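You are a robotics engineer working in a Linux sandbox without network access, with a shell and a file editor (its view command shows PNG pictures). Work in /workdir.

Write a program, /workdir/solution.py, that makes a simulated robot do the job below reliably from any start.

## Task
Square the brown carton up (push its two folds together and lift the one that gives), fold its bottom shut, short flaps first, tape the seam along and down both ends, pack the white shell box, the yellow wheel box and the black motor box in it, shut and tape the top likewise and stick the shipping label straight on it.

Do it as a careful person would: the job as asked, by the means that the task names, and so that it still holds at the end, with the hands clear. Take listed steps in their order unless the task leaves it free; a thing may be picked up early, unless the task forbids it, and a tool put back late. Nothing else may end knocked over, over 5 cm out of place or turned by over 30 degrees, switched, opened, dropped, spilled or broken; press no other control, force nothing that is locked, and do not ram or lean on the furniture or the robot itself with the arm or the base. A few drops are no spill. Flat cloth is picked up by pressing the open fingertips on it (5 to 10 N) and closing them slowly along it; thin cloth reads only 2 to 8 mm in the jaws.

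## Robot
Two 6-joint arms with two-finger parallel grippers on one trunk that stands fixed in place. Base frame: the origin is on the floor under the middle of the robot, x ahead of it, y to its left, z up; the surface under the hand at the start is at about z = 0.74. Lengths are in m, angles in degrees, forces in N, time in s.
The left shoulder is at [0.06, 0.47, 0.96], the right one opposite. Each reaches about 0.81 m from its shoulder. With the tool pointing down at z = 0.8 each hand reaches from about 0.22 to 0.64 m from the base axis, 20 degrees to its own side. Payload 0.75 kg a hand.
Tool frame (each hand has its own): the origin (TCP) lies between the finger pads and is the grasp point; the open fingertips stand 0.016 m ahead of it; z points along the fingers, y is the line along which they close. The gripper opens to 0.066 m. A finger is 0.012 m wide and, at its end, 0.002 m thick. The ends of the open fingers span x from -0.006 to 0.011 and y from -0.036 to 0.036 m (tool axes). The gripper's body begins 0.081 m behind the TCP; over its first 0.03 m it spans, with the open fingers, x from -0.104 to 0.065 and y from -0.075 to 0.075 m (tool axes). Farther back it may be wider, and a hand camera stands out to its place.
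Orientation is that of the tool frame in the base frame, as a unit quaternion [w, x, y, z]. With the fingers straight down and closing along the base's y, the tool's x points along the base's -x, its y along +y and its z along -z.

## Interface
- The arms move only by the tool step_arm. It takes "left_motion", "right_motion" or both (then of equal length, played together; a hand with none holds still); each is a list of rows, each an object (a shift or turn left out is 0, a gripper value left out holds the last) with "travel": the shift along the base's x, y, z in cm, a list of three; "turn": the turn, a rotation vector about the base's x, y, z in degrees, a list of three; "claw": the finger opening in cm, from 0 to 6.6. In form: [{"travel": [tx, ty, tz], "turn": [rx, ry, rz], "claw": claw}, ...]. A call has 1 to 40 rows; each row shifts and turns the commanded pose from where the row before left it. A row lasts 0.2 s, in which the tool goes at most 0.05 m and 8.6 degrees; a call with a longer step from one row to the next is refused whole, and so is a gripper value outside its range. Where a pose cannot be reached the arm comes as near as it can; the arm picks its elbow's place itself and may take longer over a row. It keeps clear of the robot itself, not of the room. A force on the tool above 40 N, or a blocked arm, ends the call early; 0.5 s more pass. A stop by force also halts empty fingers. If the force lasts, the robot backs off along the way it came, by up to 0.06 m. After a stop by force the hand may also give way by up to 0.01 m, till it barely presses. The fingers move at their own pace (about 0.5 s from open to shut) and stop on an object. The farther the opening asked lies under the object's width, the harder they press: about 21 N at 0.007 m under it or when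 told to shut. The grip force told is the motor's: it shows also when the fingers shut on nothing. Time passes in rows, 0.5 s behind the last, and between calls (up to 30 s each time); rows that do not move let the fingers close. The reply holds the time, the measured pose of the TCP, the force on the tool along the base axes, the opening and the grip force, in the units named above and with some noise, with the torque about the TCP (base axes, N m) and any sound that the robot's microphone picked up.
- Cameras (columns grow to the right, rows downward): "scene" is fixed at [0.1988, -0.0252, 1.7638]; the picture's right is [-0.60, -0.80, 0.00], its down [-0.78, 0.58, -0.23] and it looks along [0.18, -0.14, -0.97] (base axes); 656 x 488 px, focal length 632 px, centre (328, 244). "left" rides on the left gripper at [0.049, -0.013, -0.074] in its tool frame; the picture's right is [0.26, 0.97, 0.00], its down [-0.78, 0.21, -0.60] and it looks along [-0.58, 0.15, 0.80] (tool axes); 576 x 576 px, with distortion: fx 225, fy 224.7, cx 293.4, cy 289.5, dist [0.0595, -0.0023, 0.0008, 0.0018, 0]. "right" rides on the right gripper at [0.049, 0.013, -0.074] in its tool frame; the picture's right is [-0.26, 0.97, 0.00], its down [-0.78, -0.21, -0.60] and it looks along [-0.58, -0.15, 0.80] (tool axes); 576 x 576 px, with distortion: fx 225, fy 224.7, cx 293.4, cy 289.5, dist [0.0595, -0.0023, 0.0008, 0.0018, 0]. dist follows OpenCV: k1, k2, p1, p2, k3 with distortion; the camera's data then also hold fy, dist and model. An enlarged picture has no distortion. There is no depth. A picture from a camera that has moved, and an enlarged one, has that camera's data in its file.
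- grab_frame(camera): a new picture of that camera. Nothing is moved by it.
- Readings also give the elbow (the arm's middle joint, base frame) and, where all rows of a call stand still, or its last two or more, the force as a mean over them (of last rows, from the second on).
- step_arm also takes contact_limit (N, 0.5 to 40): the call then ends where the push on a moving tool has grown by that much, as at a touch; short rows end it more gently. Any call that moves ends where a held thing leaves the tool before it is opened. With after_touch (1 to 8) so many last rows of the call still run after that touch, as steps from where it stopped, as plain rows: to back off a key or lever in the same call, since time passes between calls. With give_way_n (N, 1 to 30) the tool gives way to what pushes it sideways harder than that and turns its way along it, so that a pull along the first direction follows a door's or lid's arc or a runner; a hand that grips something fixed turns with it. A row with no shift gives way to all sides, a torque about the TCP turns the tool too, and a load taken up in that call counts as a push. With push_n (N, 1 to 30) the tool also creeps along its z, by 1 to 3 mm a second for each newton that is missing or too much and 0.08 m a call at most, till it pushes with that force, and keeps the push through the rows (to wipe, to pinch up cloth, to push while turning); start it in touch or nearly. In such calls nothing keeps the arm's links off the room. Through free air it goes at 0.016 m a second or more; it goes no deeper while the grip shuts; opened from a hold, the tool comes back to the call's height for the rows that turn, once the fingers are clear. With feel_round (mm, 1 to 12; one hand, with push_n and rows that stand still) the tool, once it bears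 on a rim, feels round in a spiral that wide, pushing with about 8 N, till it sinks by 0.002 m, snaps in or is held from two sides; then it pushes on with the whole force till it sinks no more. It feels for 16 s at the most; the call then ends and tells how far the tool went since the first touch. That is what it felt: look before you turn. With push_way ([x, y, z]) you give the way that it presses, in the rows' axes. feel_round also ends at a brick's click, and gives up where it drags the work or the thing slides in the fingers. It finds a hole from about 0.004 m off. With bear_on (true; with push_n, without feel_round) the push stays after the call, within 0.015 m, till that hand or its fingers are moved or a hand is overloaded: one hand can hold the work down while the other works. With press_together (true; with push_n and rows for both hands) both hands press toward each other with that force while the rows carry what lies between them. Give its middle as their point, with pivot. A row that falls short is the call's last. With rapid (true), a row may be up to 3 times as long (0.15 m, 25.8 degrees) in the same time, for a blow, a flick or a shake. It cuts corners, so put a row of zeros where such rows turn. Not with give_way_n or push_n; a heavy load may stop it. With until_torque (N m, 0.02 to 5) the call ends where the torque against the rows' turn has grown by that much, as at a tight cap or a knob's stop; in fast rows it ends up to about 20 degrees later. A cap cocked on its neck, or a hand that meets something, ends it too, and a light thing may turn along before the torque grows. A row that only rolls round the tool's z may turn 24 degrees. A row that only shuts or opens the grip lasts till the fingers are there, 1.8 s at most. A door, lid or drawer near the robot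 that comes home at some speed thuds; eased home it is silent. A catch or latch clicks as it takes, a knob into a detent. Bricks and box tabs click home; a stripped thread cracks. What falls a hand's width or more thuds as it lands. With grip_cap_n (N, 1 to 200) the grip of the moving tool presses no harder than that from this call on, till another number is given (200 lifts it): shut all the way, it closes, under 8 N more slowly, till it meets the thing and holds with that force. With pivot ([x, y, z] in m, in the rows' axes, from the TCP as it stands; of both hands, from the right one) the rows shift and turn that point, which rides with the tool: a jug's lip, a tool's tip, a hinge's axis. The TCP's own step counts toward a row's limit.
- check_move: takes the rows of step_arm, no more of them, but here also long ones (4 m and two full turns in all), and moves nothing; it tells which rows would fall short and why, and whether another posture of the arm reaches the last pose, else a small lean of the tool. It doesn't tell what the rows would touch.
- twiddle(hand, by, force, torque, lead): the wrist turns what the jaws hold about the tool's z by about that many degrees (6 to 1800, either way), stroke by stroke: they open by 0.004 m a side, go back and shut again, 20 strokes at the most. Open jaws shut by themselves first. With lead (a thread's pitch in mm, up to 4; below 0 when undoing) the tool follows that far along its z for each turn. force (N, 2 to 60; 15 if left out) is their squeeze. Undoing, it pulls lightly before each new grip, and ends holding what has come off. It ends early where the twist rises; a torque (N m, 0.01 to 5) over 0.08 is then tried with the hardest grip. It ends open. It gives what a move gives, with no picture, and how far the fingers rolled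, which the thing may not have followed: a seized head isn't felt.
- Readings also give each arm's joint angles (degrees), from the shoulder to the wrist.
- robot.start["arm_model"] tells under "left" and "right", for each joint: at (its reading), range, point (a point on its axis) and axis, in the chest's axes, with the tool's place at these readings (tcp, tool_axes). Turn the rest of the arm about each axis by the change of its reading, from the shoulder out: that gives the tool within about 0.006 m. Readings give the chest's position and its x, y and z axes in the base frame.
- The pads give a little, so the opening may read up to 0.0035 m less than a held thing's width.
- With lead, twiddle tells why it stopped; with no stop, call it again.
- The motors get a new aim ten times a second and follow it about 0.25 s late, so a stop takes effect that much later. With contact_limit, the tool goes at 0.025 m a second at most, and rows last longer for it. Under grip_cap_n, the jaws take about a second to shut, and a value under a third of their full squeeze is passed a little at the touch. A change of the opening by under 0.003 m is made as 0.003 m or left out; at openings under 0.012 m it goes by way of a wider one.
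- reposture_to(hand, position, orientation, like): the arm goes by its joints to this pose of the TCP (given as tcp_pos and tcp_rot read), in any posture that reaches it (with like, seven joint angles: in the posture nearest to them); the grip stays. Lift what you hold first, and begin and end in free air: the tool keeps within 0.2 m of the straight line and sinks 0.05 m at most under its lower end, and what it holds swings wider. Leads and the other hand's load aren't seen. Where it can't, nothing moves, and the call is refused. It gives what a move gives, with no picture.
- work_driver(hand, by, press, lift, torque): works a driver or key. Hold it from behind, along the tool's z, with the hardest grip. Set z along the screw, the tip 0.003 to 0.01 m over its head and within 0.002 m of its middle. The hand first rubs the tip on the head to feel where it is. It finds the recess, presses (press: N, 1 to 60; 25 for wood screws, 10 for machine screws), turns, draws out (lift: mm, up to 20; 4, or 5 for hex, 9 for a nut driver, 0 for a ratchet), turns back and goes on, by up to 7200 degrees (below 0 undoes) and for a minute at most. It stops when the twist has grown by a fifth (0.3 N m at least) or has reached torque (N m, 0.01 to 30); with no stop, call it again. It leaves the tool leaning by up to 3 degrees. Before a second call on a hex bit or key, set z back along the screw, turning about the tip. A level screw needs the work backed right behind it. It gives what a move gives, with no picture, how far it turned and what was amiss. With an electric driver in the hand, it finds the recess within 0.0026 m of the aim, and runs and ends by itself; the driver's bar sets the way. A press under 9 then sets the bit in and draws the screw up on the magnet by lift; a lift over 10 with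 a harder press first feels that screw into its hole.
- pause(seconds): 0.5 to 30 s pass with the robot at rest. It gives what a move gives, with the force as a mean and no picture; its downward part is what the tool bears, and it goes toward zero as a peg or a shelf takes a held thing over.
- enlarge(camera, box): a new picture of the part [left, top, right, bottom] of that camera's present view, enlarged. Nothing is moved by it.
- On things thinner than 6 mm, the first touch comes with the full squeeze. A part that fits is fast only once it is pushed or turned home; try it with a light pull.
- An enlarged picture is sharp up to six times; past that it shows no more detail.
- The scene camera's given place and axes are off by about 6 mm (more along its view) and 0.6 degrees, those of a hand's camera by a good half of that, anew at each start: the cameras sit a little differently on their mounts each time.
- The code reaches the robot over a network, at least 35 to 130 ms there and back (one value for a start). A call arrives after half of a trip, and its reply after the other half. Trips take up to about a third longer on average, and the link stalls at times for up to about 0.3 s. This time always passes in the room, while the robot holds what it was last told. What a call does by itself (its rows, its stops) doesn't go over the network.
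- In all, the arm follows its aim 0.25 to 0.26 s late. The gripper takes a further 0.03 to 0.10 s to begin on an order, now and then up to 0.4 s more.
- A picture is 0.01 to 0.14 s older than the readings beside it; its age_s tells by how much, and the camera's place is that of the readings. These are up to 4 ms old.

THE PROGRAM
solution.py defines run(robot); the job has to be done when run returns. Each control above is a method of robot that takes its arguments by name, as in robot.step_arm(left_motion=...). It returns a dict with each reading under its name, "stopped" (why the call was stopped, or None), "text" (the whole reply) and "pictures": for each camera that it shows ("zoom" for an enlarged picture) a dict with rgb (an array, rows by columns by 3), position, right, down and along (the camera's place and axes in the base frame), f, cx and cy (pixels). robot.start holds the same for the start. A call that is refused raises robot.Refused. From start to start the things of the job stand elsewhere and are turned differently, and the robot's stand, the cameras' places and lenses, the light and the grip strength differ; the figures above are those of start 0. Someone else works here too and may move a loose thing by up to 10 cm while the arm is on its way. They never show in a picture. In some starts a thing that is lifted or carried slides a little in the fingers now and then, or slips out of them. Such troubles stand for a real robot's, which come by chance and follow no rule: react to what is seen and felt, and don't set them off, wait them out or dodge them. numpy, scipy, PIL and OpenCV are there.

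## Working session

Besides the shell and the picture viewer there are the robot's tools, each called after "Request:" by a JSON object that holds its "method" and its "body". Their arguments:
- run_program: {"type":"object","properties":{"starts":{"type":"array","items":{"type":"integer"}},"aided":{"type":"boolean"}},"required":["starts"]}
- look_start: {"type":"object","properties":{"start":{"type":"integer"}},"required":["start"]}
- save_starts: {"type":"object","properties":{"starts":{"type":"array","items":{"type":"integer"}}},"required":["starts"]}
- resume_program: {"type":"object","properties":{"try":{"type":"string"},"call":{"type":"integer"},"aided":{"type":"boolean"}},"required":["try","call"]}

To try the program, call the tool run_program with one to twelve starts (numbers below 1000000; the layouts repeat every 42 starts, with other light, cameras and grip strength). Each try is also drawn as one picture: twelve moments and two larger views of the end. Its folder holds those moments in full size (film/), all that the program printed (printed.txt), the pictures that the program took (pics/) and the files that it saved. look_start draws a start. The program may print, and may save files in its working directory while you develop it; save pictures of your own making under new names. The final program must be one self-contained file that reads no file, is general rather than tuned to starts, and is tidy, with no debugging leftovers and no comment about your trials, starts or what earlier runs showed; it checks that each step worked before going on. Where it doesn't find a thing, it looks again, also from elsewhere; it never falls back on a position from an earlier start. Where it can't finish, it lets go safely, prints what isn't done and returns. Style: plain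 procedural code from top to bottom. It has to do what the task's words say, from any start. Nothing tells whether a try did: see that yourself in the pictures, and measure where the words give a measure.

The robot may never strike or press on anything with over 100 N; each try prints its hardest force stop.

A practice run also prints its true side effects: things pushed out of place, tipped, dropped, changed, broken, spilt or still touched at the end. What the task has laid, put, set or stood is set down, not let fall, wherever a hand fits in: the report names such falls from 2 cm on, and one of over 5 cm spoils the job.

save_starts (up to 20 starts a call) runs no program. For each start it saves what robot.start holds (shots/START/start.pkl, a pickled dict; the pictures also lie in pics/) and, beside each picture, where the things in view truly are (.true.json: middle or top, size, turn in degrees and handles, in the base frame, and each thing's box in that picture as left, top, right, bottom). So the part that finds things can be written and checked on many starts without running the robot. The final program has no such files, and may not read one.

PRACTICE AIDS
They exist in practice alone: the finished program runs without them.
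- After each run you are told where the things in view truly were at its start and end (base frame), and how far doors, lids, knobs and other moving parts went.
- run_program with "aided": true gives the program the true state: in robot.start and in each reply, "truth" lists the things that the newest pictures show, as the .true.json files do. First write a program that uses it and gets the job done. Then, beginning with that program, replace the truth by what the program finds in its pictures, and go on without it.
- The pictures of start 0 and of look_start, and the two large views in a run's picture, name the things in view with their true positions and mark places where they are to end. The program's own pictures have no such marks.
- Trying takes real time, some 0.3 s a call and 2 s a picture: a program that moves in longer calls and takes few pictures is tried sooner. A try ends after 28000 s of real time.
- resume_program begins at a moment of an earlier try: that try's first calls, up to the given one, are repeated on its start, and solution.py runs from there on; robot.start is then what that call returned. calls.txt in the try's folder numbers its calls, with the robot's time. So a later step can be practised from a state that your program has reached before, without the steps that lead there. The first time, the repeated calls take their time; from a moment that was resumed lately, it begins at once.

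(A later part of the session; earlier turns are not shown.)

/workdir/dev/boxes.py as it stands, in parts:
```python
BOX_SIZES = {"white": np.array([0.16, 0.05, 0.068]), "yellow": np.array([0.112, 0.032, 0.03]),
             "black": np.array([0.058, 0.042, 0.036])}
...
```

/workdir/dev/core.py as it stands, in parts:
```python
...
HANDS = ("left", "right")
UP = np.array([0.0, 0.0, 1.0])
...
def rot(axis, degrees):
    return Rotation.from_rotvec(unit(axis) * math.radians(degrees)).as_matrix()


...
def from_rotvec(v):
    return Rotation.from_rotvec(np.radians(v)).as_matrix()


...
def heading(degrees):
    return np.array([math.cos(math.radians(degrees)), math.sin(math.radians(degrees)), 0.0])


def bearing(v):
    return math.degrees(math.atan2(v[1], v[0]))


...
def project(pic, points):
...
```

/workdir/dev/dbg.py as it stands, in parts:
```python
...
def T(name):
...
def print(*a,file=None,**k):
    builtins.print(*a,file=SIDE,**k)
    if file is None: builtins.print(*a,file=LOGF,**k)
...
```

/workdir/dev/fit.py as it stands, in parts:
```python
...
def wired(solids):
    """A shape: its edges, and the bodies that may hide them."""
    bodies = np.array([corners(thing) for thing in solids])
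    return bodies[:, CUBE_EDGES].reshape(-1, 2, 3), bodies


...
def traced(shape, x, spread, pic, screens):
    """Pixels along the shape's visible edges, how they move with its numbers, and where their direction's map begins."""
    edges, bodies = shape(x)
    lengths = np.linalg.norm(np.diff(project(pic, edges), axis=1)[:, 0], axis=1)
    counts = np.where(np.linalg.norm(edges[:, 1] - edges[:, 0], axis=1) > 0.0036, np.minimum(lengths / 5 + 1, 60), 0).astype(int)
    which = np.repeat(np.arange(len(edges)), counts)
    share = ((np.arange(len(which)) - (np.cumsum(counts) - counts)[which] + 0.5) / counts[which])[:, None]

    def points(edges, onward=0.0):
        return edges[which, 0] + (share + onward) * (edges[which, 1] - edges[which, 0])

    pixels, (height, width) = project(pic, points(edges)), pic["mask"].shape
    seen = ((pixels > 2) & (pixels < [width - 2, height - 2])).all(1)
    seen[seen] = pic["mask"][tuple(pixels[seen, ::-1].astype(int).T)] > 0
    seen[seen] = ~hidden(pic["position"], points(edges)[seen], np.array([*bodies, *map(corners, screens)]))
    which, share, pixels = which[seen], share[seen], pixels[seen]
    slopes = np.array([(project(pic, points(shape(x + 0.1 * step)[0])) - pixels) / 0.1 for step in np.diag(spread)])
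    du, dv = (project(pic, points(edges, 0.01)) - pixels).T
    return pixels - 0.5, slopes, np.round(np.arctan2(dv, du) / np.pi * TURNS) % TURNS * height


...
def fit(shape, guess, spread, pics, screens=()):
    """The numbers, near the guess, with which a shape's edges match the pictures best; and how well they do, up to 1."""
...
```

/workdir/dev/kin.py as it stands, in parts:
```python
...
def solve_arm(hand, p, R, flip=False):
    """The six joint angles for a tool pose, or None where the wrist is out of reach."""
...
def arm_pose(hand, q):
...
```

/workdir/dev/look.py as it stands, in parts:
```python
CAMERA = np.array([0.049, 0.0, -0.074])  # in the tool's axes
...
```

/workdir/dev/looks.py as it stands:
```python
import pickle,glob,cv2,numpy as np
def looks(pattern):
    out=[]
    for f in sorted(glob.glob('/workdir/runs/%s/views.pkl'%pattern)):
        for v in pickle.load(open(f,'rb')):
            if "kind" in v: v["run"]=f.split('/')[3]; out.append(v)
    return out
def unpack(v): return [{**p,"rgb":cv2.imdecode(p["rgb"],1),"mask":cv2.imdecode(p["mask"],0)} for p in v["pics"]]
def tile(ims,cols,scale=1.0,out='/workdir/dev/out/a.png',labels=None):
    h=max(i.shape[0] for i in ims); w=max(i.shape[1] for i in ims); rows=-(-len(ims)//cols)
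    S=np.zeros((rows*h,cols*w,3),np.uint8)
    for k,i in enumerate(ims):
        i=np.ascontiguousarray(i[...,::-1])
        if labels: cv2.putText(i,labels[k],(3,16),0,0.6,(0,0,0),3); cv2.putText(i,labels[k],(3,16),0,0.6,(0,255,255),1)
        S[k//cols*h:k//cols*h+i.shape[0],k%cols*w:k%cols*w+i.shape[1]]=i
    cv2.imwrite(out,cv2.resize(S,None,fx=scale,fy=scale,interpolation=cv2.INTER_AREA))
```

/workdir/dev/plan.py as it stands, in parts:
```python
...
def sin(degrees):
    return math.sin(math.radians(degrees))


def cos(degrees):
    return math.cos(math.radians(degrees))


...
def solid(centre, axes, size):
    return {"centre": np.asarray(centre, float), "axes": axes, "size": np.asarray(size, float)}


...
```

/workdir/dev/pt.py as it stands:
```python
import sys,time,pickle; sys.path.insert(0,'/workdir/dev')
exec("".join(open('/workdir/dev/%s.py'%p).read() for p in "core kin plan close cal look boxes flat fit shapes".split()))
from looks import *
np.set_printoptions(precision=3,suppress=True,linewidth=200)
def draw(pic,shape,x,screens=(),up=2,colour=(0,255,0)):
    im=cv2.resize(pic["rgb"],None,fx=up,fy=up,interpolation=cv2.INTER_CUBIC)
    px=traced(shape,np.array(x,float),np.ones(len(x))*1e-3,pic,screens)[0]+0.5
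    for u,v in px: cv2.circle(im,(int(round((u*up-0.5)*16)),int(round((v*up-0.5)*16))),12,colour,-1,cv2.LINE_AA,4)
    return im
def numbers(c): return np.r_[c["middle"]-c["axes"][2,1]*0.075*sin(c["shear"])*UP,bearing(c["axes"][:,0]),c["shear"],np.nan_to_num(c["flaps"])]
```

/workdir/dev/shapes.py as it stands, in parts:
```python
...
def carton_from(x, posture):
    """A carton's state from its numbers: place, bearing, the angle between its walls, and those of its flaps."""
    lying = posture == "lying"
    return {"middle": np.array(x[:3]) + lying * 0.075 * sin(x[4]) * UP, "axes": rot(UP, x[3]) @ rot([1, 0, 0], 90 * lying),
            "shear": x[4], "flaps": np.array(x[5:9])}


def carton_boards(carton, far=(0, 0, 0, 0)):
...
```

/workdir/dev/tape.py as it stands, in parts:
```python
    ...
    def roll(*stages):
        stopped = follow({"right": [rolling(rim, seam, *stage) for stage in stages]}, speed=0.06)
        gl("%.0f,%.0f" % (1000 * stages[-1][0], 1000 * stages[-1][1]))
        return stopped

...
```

View /workdir/dev/out/a.png

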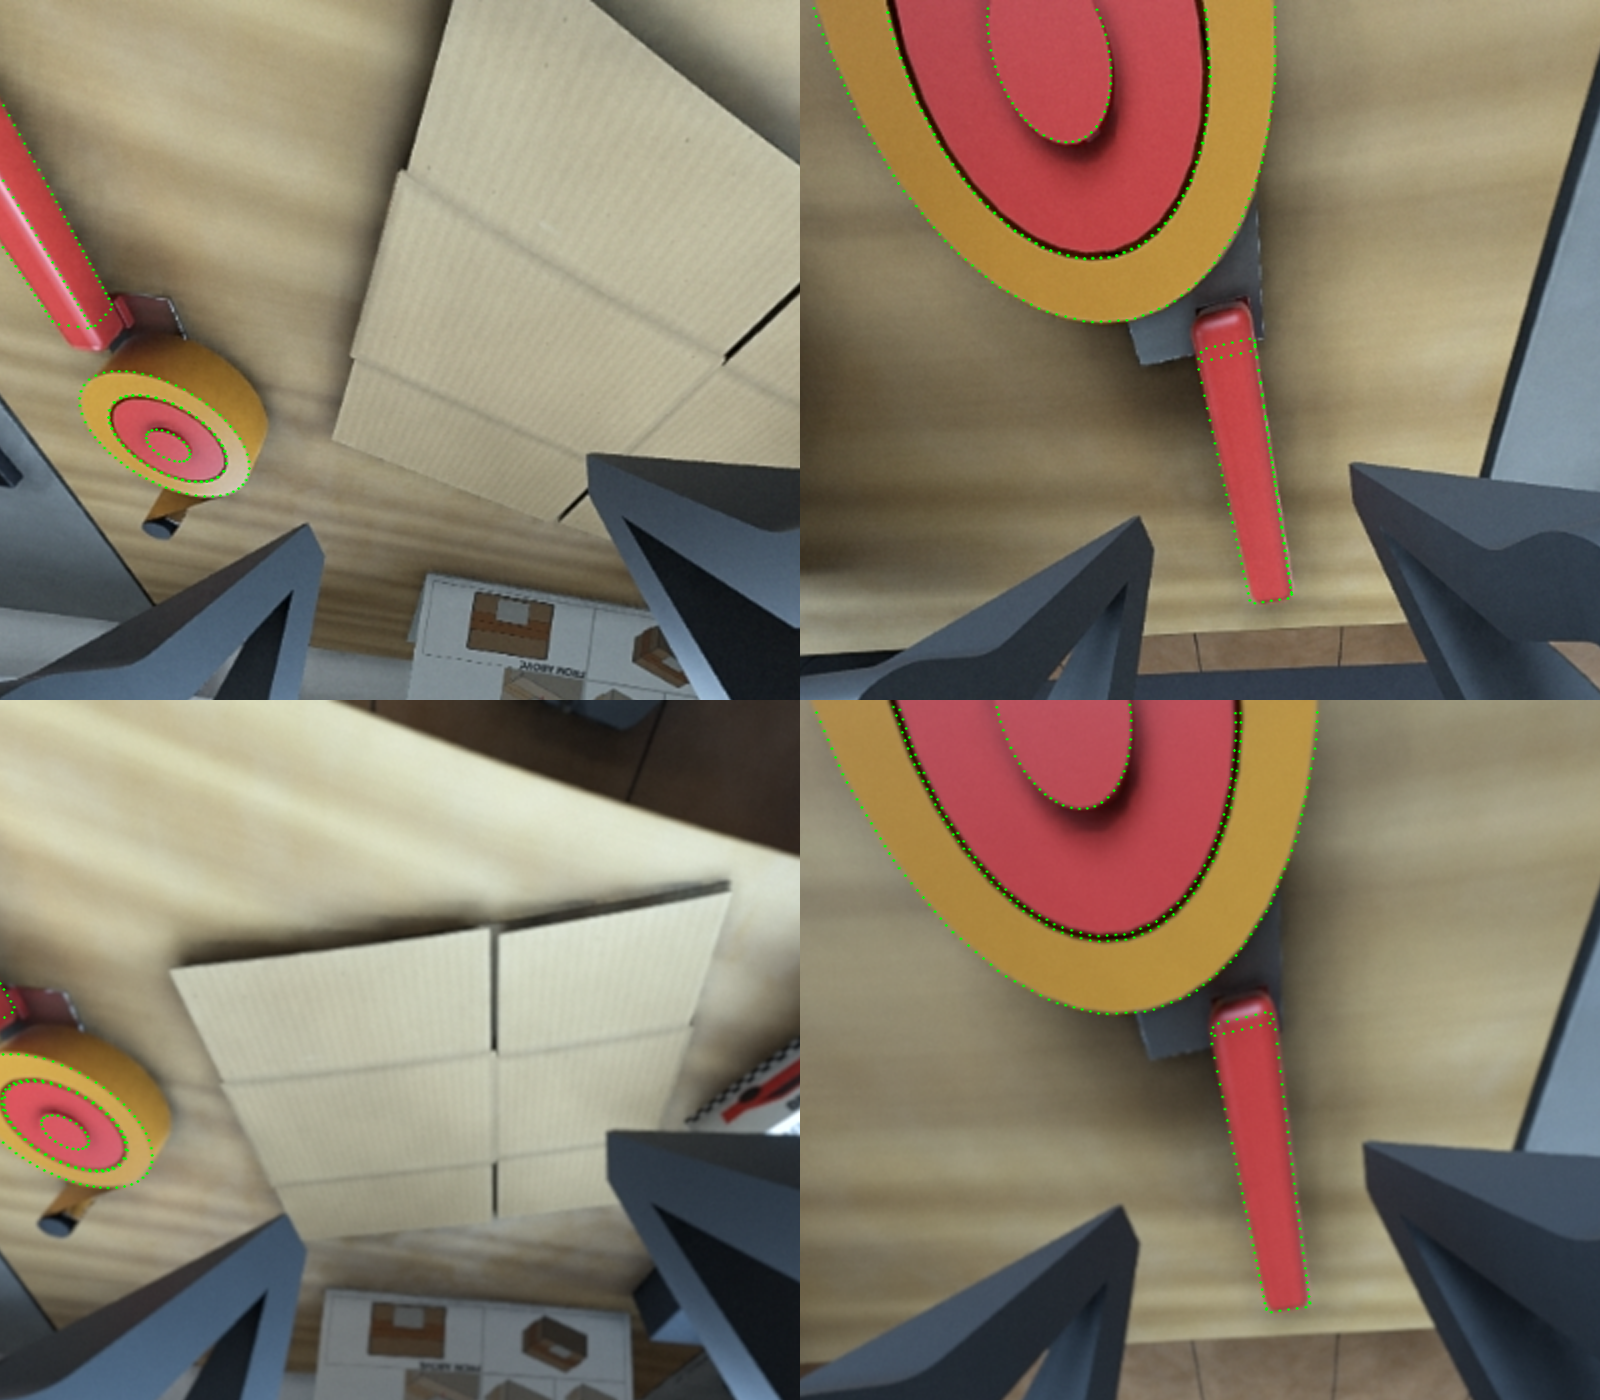

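```bash
cd /workdir; cat >> dev/shapes.py <<'E'


def gun_shape(handle, axes):
    """The gun's handle, and the rings on its roll."""
    edges, bodies = wired([solid(handle + 0.005 * axes[:, 0], axes, (0.1275, 0.0216, 0.027))])
    circle = np.array([heading(angle) for angle in range(0, 361, 15)])
    rings = [handle + ([0.1295, 0.0265, height] + radius * circle) @ axes.T
             for radius, height in ((0.0546, 0.024), (0.038, 0.024), (0.0367, 0.024), (0.014, 0.0285))]
    return np.vstack([edges] + [np.stack([ring[:-1], ring[1:]], 1) for ring in rings]), bodies
E
sed -i 's/> 0.0036, np.minimum/> 0.00355, np.minimum/' dev/fit.py
cat > /tmp/t7.py <<'E'
exec(open('/workdir/dev/pt.py').read())
ROLLER=np.array([0.2354,-0.033,0])
ims=[]
for run in ('098_start28','100_start5'):
  L=looks(run)
  for v in L:
    if v['kind']=='gun':
        h=np.array(v['true']['handles'][0]); shape=lambda x: gun_shape(x[:3],rot(UP,x[3]))
        x,q=fit(shape,[*h,7],[.01,.01,.002,5],unpack(v)); print('lying',np.round((x[:3]-h)*1e3,1),"%.1f %.1f %.2f"%(x[3],v['true']['yaw'],q))
    if v['kind']=='carton' and v['posture']=='standing' and v['step']=='tape':
        t=numbers(v['true']); x,q=fit(lambda x: wired(carton_boards(carton_from(x,'standing'))),t,[.008,.008,.003,2,3,3,3,3,3],unpack(v)); print('carton',np.round((x-t)[:3]*1e3,1))
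    if v['kind']=='held' and (run[:3]=='098' or v['call']<190):
        pics=unpack(v); p,R=v['pose']; h0=np.array([-0.017,-0.002,-0.039]); A0=np.array([[cos(46),0,sin(46)],[0,-1,0],[sin(46),0,-cos(46)]])
        def held(x):
            A=from_rotvec(x[3:])@A0; return h0+A0@[0.05,0,0]+x[:3]-A@[0.05,0,0],A
        shape=lambda x: gun_shape(p+R@held(x)[0],R@held(x)[1])
        x,q=fit(shape,np.zeros(6),[.004,.0015,.004,2,3,2],pics); x,q=fit(shape,x,[.002,.001,.002,1,1,1],pics)
        h,A=held(x); th,tA=v['true']; e=lambda r: np.round(R@(h+A@r-th-tA@r)*1e3,1)
        print(v['call'],np.round(x*[1e3,1e3,1e3,1,1,1],1),"%.2f"%q,e(np.zeros(3)),e(ROLLER))
        if len(ims)<2: ims.append(draw(pics[0],shape,x)[:800,:900])
tile(ims,2)
E
python3 /tmp/t7.py
```

```text
lying [10.3  3.5 -2.7] 7.6 7.0 0.63
218 [ 3.8  1.7 11.4  1.  -2.4 -0.4] 0.56 [ 8.2  4.3 -5.4] [10.5 -3.1 -7.6]
221 [ 3.6  2.1 10.6  1.  -2.5 -0.5] 0.54 [ 9.5  6.9 -5.9] [12.4  4.2 -7.9]
223 [ 3.8  2.6 11.   0.9 -2.5 -0.9] 0.56 [ 6.3  8.7 -4.6] [  9.4   5.  -10. ]
233 [ 5.2  1.7 12.   0.9 -2.1 -0.7] 0.55 [ 9.5  4.8 -5.6] [13.8  2.2 -5.3]
235 [ 5.2  1.4 11.8  0.7 -2.1 -0.8] 0.55 [ 9.3  5.  -5.7] [13.7  1.5 -5.4]
238 [ 5.   1.5 12.1  0.8 -2.  -0.8] 0.55 [ 9.5  5.5 -5.7] [12.4  1.7 -5.4]
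240 [ 5.4  1.9 12.2  0.9 -2.1 -0.8] 0.55 [ 8.4  5.1 -5.8] [14.8  0.  -5.2]
242 [ 5.2  2.5 11.5  1.  -2.2 -1.1] 0.55 [ 6.8  4.4 -6. ] [14.7  0.6 -5.2]
244 [ 5.4  3.1 11.6  1.4 -2.1 -1.6] 0.55 [ 6.2  5.3 -5.5] [13.6  0.9 -4.5]
247 [ 4.1 -1.  10.8  0.6 -2.  -0.7] 0.58 [10.6  1.2 -2.8] [ 7.8  1.3 -3.5]
249 [ 5.1  1.6 11.1  1.  -2.1 -0.5] 0.57 [ 7.2  2.6 -5. ] [11.4 -0.2 -2.8]
251 [ 4.8  1.7 10.4  0.7 -2.  -0.5] 0.57 [ 6.7  1.5 -3.8] [10.4 -0.3 -1.4]
253 [ 5.3  2.2 10.6  0.7 -2.1 -0.6] 0.58 [ 6.4  1.5 -4.4] [11.5 -0.2 -1.5]
261 [ 6.1  3.5 11.  -1.6 -1.8  2.8] 0.53 [ 6.1 -0.2 -4.5] [12.9  0.9  1. ]
lying [10.2  3.3 -2.4] 9.6 9.0 0.63
carton [ 6.   3.2 -0.9]
lying [ 7.8 -3.1 -0.1] 6.9 7.0 0.59
187 [ 4.6 -0.1  4.6 -4.3  0.3 -6.3] 0.49 [ 4.  -4.8 -2. ] [ -2.8 -10.7   4.8]
lying [ 7.2 -3.1  0.2] 13.2 13.0 0.56
carton [ 6.8 -4.4  0.3]
```

View /workdir/dev/out/a.png

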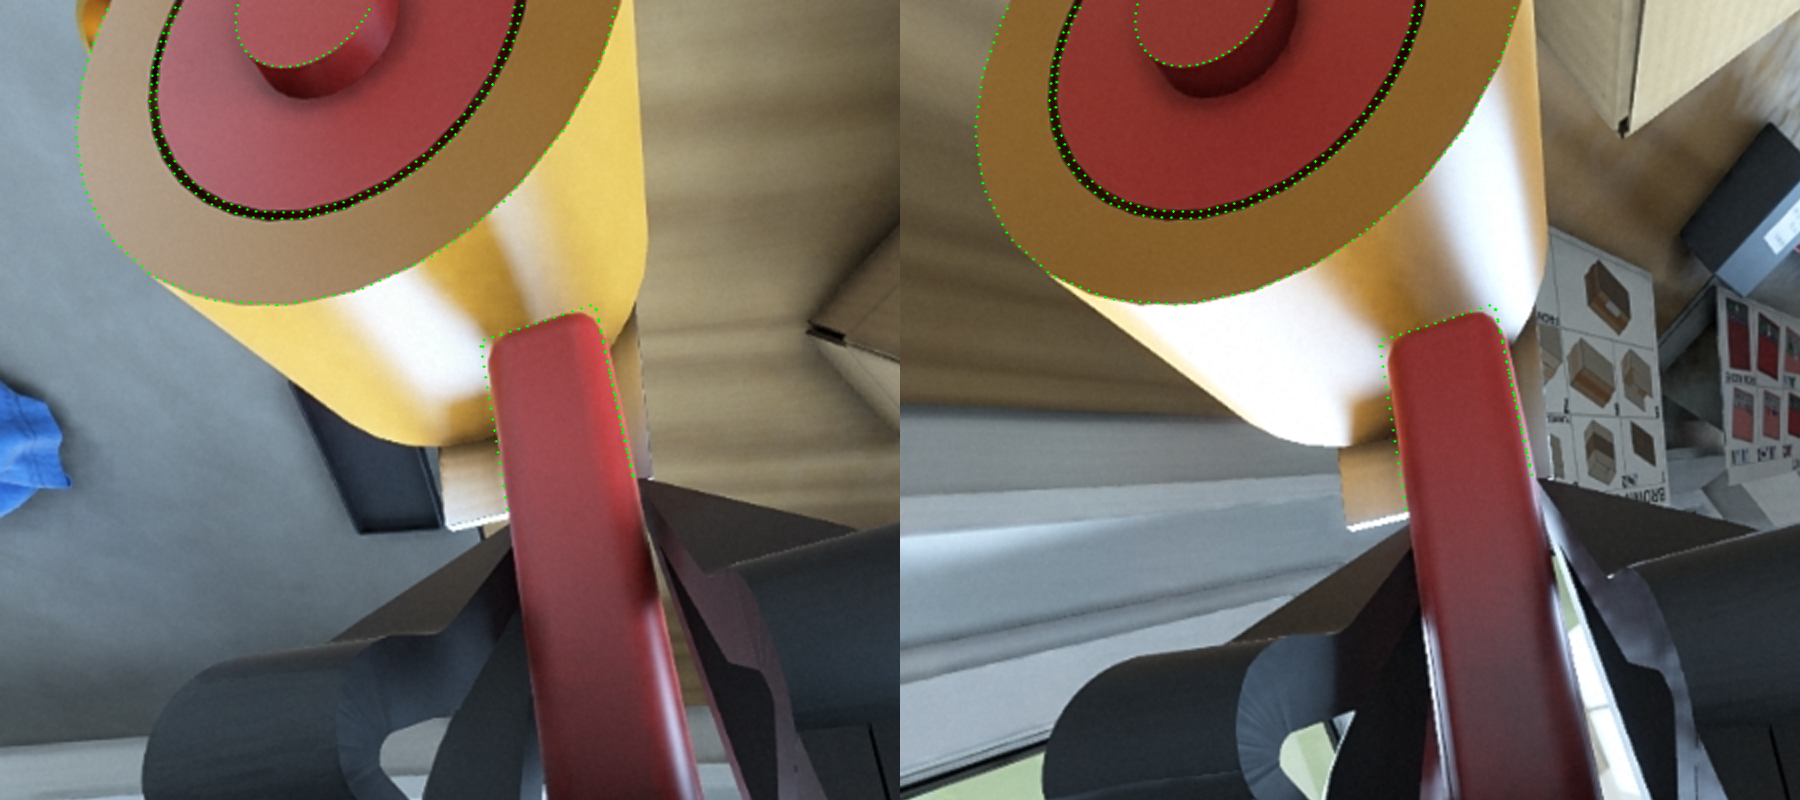

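```bash
cd /workdir; python3 - <<'E'
s=open('dev/shapes.py').read()
a=s.index('def gun_shape')
s=s[:a]+'''def gun_shape(handle, axes):
    """The gun's handle, and the rings on its roll."""
    edges, bodies = wired([solid(handle + 0.005 * axes[:, 0], axes, (0.1275, 0.0238, 0.023))])
    circle = np.array([heading(angle) for angle in range(0, 361, 10)])
    rings = [handle + ([0.1295, 0.0265, height] + radius * arc) @ axes.T for radius, height, arc in (
        (0.0546, 0.024, circle), (0.038, 0.024, circle), (0.0367, 0.024, circle), (0.014, 0.0285, circle[::2]),
        (0.0546, -0.024, circle[17:21]))]
    return np.vstack([edges] + [np.stack([ring[:-1], ring[1:]], 1) for ring in rings]), bodies
'''
open('dev/shapes.py','w').write(s)
s=open('/tmp/t7.py').read().replace("pics=unpack(v); p,R","pics=unpack(v); pics[0]['mask'][:490]=255; p,R").replace("[:800,:900]","[:1100,:1000]").replace("tile(ims,2)","tile(ims,2,0.8)").replace("if len(ims)<2:","if v['call'] in (233,187):").replace("h0=np.array([-0.017,-0.002,-0.039])","h0=np.array([-0.012,0,-0.03])")
open('/tmp/t7.py','w').write(s)
E
python3 /tmp/t7.py
```

```text
lying [10.7  2.8 -3.2] 7.9 7.0 0.60
218 [-1.3 -1.4  2.6  0.6 -2.5  0. ] 0.48 [ 8.6  2.6 -5.7] [10.6 -2.1 -7.7]
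221 [-1.6 -1.6  1.4  0.2 -2.6  0.4] 0.47 [11.4  5.  -6.5] [11.7  5.6 -6.5]
223 [-1.7 -2.5  2.8 -0.  -2.5  0.5] 0.49 [ 9.2  7.1 -7.9] [ 9.2  6.9 -8.1]
233 [ 0.2 -1.4  3.7  0.6 -2.1 -0.3] 0.44 [11.   4.  -5.9] [14.   2.9 -5.7]
235 [ 0.3 -1.7  4.7  0.7 -1.8 -0.5] 0.44 [11.5  4.9 -6.9] [14.5  1.4 -6.6]
238 [ 0.1 -1.6  4.   0.6 -1.9 -0.4] 0.44 [11.   5.  -6.1] [12.6  2.1 -5.9]
240 [ 0.4 -1.2  3.9  0.7 -2.1 -0.4] 0.45 [ 9.8  4.4 -6. ] [15.1  0.7 -5.6]
242 [ 0.1 -1.2  4.8  0.7 -1.8 -0.5] 0.44 [10.   4.2 -7.1] [15.   0.6 -6.5]
244 [ 0.  -1.4  3.6  0.5 -2.  -0.5] 0.47 [ 9.6  3.5 -5.1] [12.5  2.5 -4.8]
247 [-0.4 -1.6  2.5  1.3 -2.1 -1.4] 0.49 [ 9.3  2.4 -4.6] [ 9.9 -0.4 -3.9]
249 [-0.1 -1.7  1.7  0.1 -2.1  0.1] 0.48 [ 8.3  1.3 -3.4] [ 9.3  1.2 -3.1]
251 [-0.3 -1.5  1.5  0.1 -2.   0.1] 0.48 [ 7.9  0.6 -2.7] [ 9.6  0.7 -2. ]
253 [ 0.1 -1.1  1.6  0.  -2.1 -0.1] 0.48 [ 7.6  0.6 -3. ] [10.2  1.  -2.1]
261 [ 0.9 -1.1  2.7 -2.5 -1.9  4. ] 0.47 [ 8.  -1.1 -1.2] [12.3  2.6 -0.5]
lying [10.7  2.6 -3.1] 10.0 9.0 0.58
carton [ 6.   3.2 -0.9]
lying [ 7.6 -2.1 -0.8] 6.5 7.0 0.53
187 [-0.4 -3.4 -2.9 -4.7  0.7 -5.9] 0.43 [ 4.6 -6.5 -3.9] [ -3.7 -10.7   4.6]
lying [ 6.8 -2.1 -0.2] 12.8 13.0 0.51
carton [ 6.8 -4.4  0.3]
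```

View /workdir/dev/out/a.png

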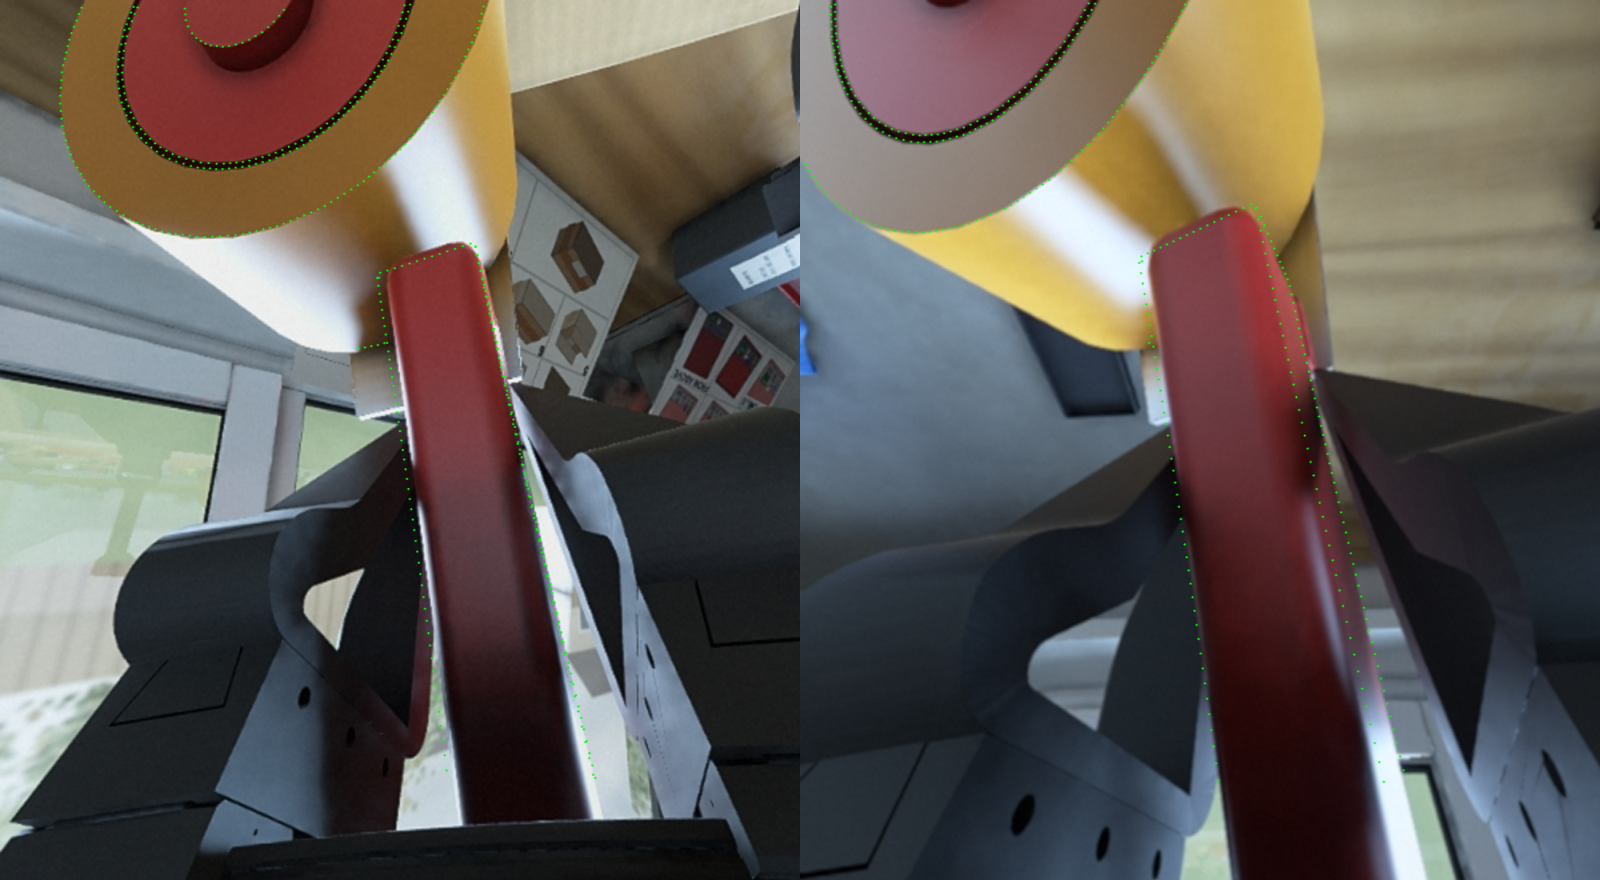

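```bash
cd /workdir; sed -i 's/(0.1275, 0.0238, 0.023)/(0.1275, 0.0216, 0.026)/' dev/shapes.py; cat > /tmp/t8.py <<'E'
exec(open('/workdir/dev/pt.py').read())
from scipy.optimize import least_squares
run=sys.argv[1]; obs={"left":[],"right":[]}
for v in looks(run):
    if v['kind']=='survey' or v['true'] is None: continue
    for pic in unpack(v):
        hand=min(HANDS,key=lambda h:np.linalg.norm(v['poses'][h][0]-pic['position'])); p,R,_=v['poses'][hand]; pairs=[]
        if v['kind']=='gun':
            h=np.array(v['true']['handles'][0]); x,q=fit(lambda x: gun_shape(x[:3],rot(UP,x[3])),[*h,7],[.01,.01,.002,5],[pic]); pairs=[(x[:3]+rot(UP,x[3])@[0.094,0.018,0],v['true']['centre'])]
        if v['kind']=='box':
            t=np.r_[v['true']['centre'],bearing(v['true']['axes'][:,0])]; x,q=fit(lambda x: wired([solid(x[:3],rot(UP,x[3]),BOX_SIZES[v['name']])]),t+[.007,0,0,0],[.008,.008,.003,3],[pic]); pairs=[(x[:3],t[:3])]
        if v['kind']=='carton' and v['true']['shear']>60 and v['true']['tilt']<1.5:
            t=numbers(v['true']); x,q=fit(lambda x: wired(carton_boards(carton_from(x,v['posture']))),t,[.008,.008,.003,1,.5,1,1,1,1],[pic]); pairs=[(x[:3],t[:3])]
        if v['kind']=='held':
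            h0=np.array([-0.012,0,-0.03]); A0=np.array([[cos(46),0,sin(46)],[0,-1,0],[sin(46),0,-cos(46)]])
            def held(x):
                A=from_rotvec(x[3:])@A0; return p+R@(h0+A0@[0.05,0,0]+x[:3]-A@[0.05,0,0]),R@A
            x,q=fit(lambda x: gun_shape(*held(x)),np.zeros(6),[.004,.0015,.004,2,3,3],[pic]); x,q=fit(lambda x: gun_shape(*held(x)),x,[.002,.001,.002,1,1,1],[pic])
            t=[t for t in v['truth'] if t['name']=='red tape gun']; h,A=held(x)
            if t: pairs=[(h+A@[0.094,0.018,0],np.array(t[0]['centre'])-[.005,0,0])]
        for a,b in pairs:
            if q>0.3: obs[hand].append((v['kind'],v['call'],solve_arm(hand,p,R),R.T@(a-p),a-b-[0.005,0,0]))
pickle.dump(obs,open('/tmp/obs_%s.pkl'%run,'wb'))
for hand,O in obs.items():
    sp=np.array([0.002]*3+[0.25]*3+[2,1.5,1.5,3,3,3])
    def res(d):
        d=d*sp; out=[]
        for k,c,q,loc,e in O:
            (p,R),(P,Q)=arm_pose(hand,q),arm_pose(hand,q+d[6:]); out.append(e+P+Q@(d[:3]+CAMERA+from_rotvec(d[3:6])@(loc-CAMERA))-p-R@loc)
        return np.array(out)*1e3
    r=least_squares(lambda d:np.r_[res(d).ravel(),d],np.zeros(12)); print(hand,r.x*sp)
    for o,e in list(zip(O,res(r.x)))[::2 if len(O)>16 else 1]: print("  ",o[0],o[1],np.round(o[4]*1e3,1),np.round(e,1),o[2].round())
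E
python3 /tmp/t8.py 098_start28
```

```text
left [ 0.001  0.001  0.     0.169 -0.074 -0.014  0.278  0.007 -0.242 -0.186 -0.096  0.612]
   box 47 [-1.5  2.6 -1.4] [-1.4  0.2 -0.7] [ 56.  19. 102.   0.  59.  56.]
   box 59 [-0.   0.5  2. ] [-1.6 -0.6  2.9] [106.  28.  70.   0.  82.  16.]
   box 62 [-2.2  2.8 -3.5] [-1.   0.  -2.9] [  50.   12.  120.    0.   48. -129.]
   box 72 [0.5 1.  2. ] [-0.8 -0.5  2.8] [94. 26. 81.  0. 73.  5.]
   box 76 [ 0.5  5.4 -3.9] [ 0.4  2.1 -2.7] [ 46.  42.  71. -21.  49.  52.]
   box 88 [ 0.2  0.5 -1.4] [-1.1 -1.5 -0.2] [ 84.  11. 106.   3.  39.  -8.]
   carton 110 [ 1.4  4.5 -2.6] [ 0.7  1.4 -1.1] [62. 22. 73.  3. 64. -9.]
   carton 130 [ 1.3  2.6 -0.6] [0.4 0.2 0.9] [ 48.  21.  65.  26.  66. -47.]
   carton 142 [ 1.3  3.2 -1.9] [ 0.3  0.8 -0.4] [ 49.  26.  57.  26.  68. -44.]
   carton 181 [ 1.5  1.6 -3.1] [-0.2 -2.1 -0.5] [ 77.  24.  60. -24.  66.  41.]
   carton 181 [ 1.5  4.7 -0.5] [-0.2  0.9  2.1] [ 77.  24.  60. -24.  66.  41.]
   carton 281 [ 1.4  2.6 -1.8] [ 0.3  0.2 -0.3] [ 50.  25.  58.  26.  67. -45.]
right [-0.003  0.002 -0.006  0.203  0.485 -0.022 -0.122 -0.859  1.212 -0.298 -0.558  0.936]
   carton 110 [ 0.   6.3 -3.3] [-0.1 -0.4 -0.9] [ 38. -13. 118.  12.  58. -37.]
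   carton 142 [ 2.4  5.3 -2.6] [ 0.1 -0.9 -0. ] [ 15.  -7.  95.  29.  84. -76.]
   carton 162 [ 3.3  5.2 -0.9] [0.9 0.2 1.9] [ 49. -27. 114.  -5.  64.  10.]
   carton 197 [ 3.1  5.4 -1.2] [0.6 0.5 1.6] [ 49. -26. 113.  -5.  63.  10.]
   held 218 [ 4.1  0.9 -6.2] [ 2.   1.9 -1.5] [ 2. -3. 90. -0. 94. -9.]
   held 223 [ 2.9  6.7 -6.1] [0.6 1.7 0.5] [ -5.  39.  61.  56.  83. -44.]
   held 235 [ 6.7  3.3 -6.2] [ 0.4 -0.  -1.9] [ 36.  -6.  93.  -1.  50. -14.]
   held 240 [ 6.2  2.9 -5.4] [ 0.5 -0.5 -1. ] [ 48.  -7.  94. -13.  52.   2.]
   held 244 [ 4.9  3.2 -5.5] [-0.  -0.1 -1. ] [ 62.  -4.  91. -25.  56.  17.]
   held 249 [ 3.7  1.2 -3.8] [-0.3 -0.4  0.6] [ 86.  12.  80. -48.  75.  36.]
   held 253 [ 4.2  0.3 -3.6] [ 0.1 -0.8  0.4] [ 90.  17.  77. -55.  78.  37.]
   gun 276 [ 5.   4.8 -3. ] [-0.6  0.4  2.4] [ -1.  -2. 132.   0.  50. 168.]
```

```bash
cd /workdir; cat > /tmp/t9.py <<'E'
exec(open('/workdir/dev/pt.py').read())
ims=[]
def fshape(x):
    A=rot(UP,x[3]); c=x[:3]
    return wired([solid(c,A,(0.09,0.06,0.0002)),solid(c+A@[(x[4]+x[5])/2,0,(x[7]-0.075)/2],A,(x[5]-x[4],x[6],0.075+x[7]))])
for run in ('098_start28','100_start29','100_start33'):
    v=[v for v in looks(run) if v['kind']=='survey'][0]; t=v['true']['label']; x=np.r_[t['centre']+[0.008,0,0],bearing(t['axes'][:,0]),-0.015,0.097,0.118,-0.001]
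    pics=sorted(unpack(v)[:18],key=lambda p:-len(traced(fshape,x,np.ones(8)*1e-3,p,())[0]))[:5]
    for k in range(3): x,q=fit(fshape,x,np.array([.006,.006,.001,2,.004,.004,.003,.002])/(k+1),pics)
    print(np.round((x[:3]-t['centre'])*1e3,1),x[3]-bearing(t['axes'][:,0]),x[4:]*1e3,q)
    for p in pics[:3]:
        u,w=(project(p,x[:3]+[0.03,0,-0.02])*4).astype(int); im=np.pad(draw(p,fshape,x,up=4),((400,400),(400,400),(0,0))); ims.append(im[w+150:w+650,u+100:u+700])
tile(ims,3)
E
python3 /tmp/t9.py
```

```text
[ 2.   6.1 -1.9] 0.6987042389584328 [-11.782  96.114 118.817  -2.189] 0.5447721024564662
[ 4.2 -4.4  0.6] 0.4246270243888519 [-10.016  97.395 116.846  -2.02 ] 0.4570361747098611
[12.8  4.7  2.4] 0.4117243321044892 [-12.201  96.049 117.774  -1.407] 0.6382217243456503
```

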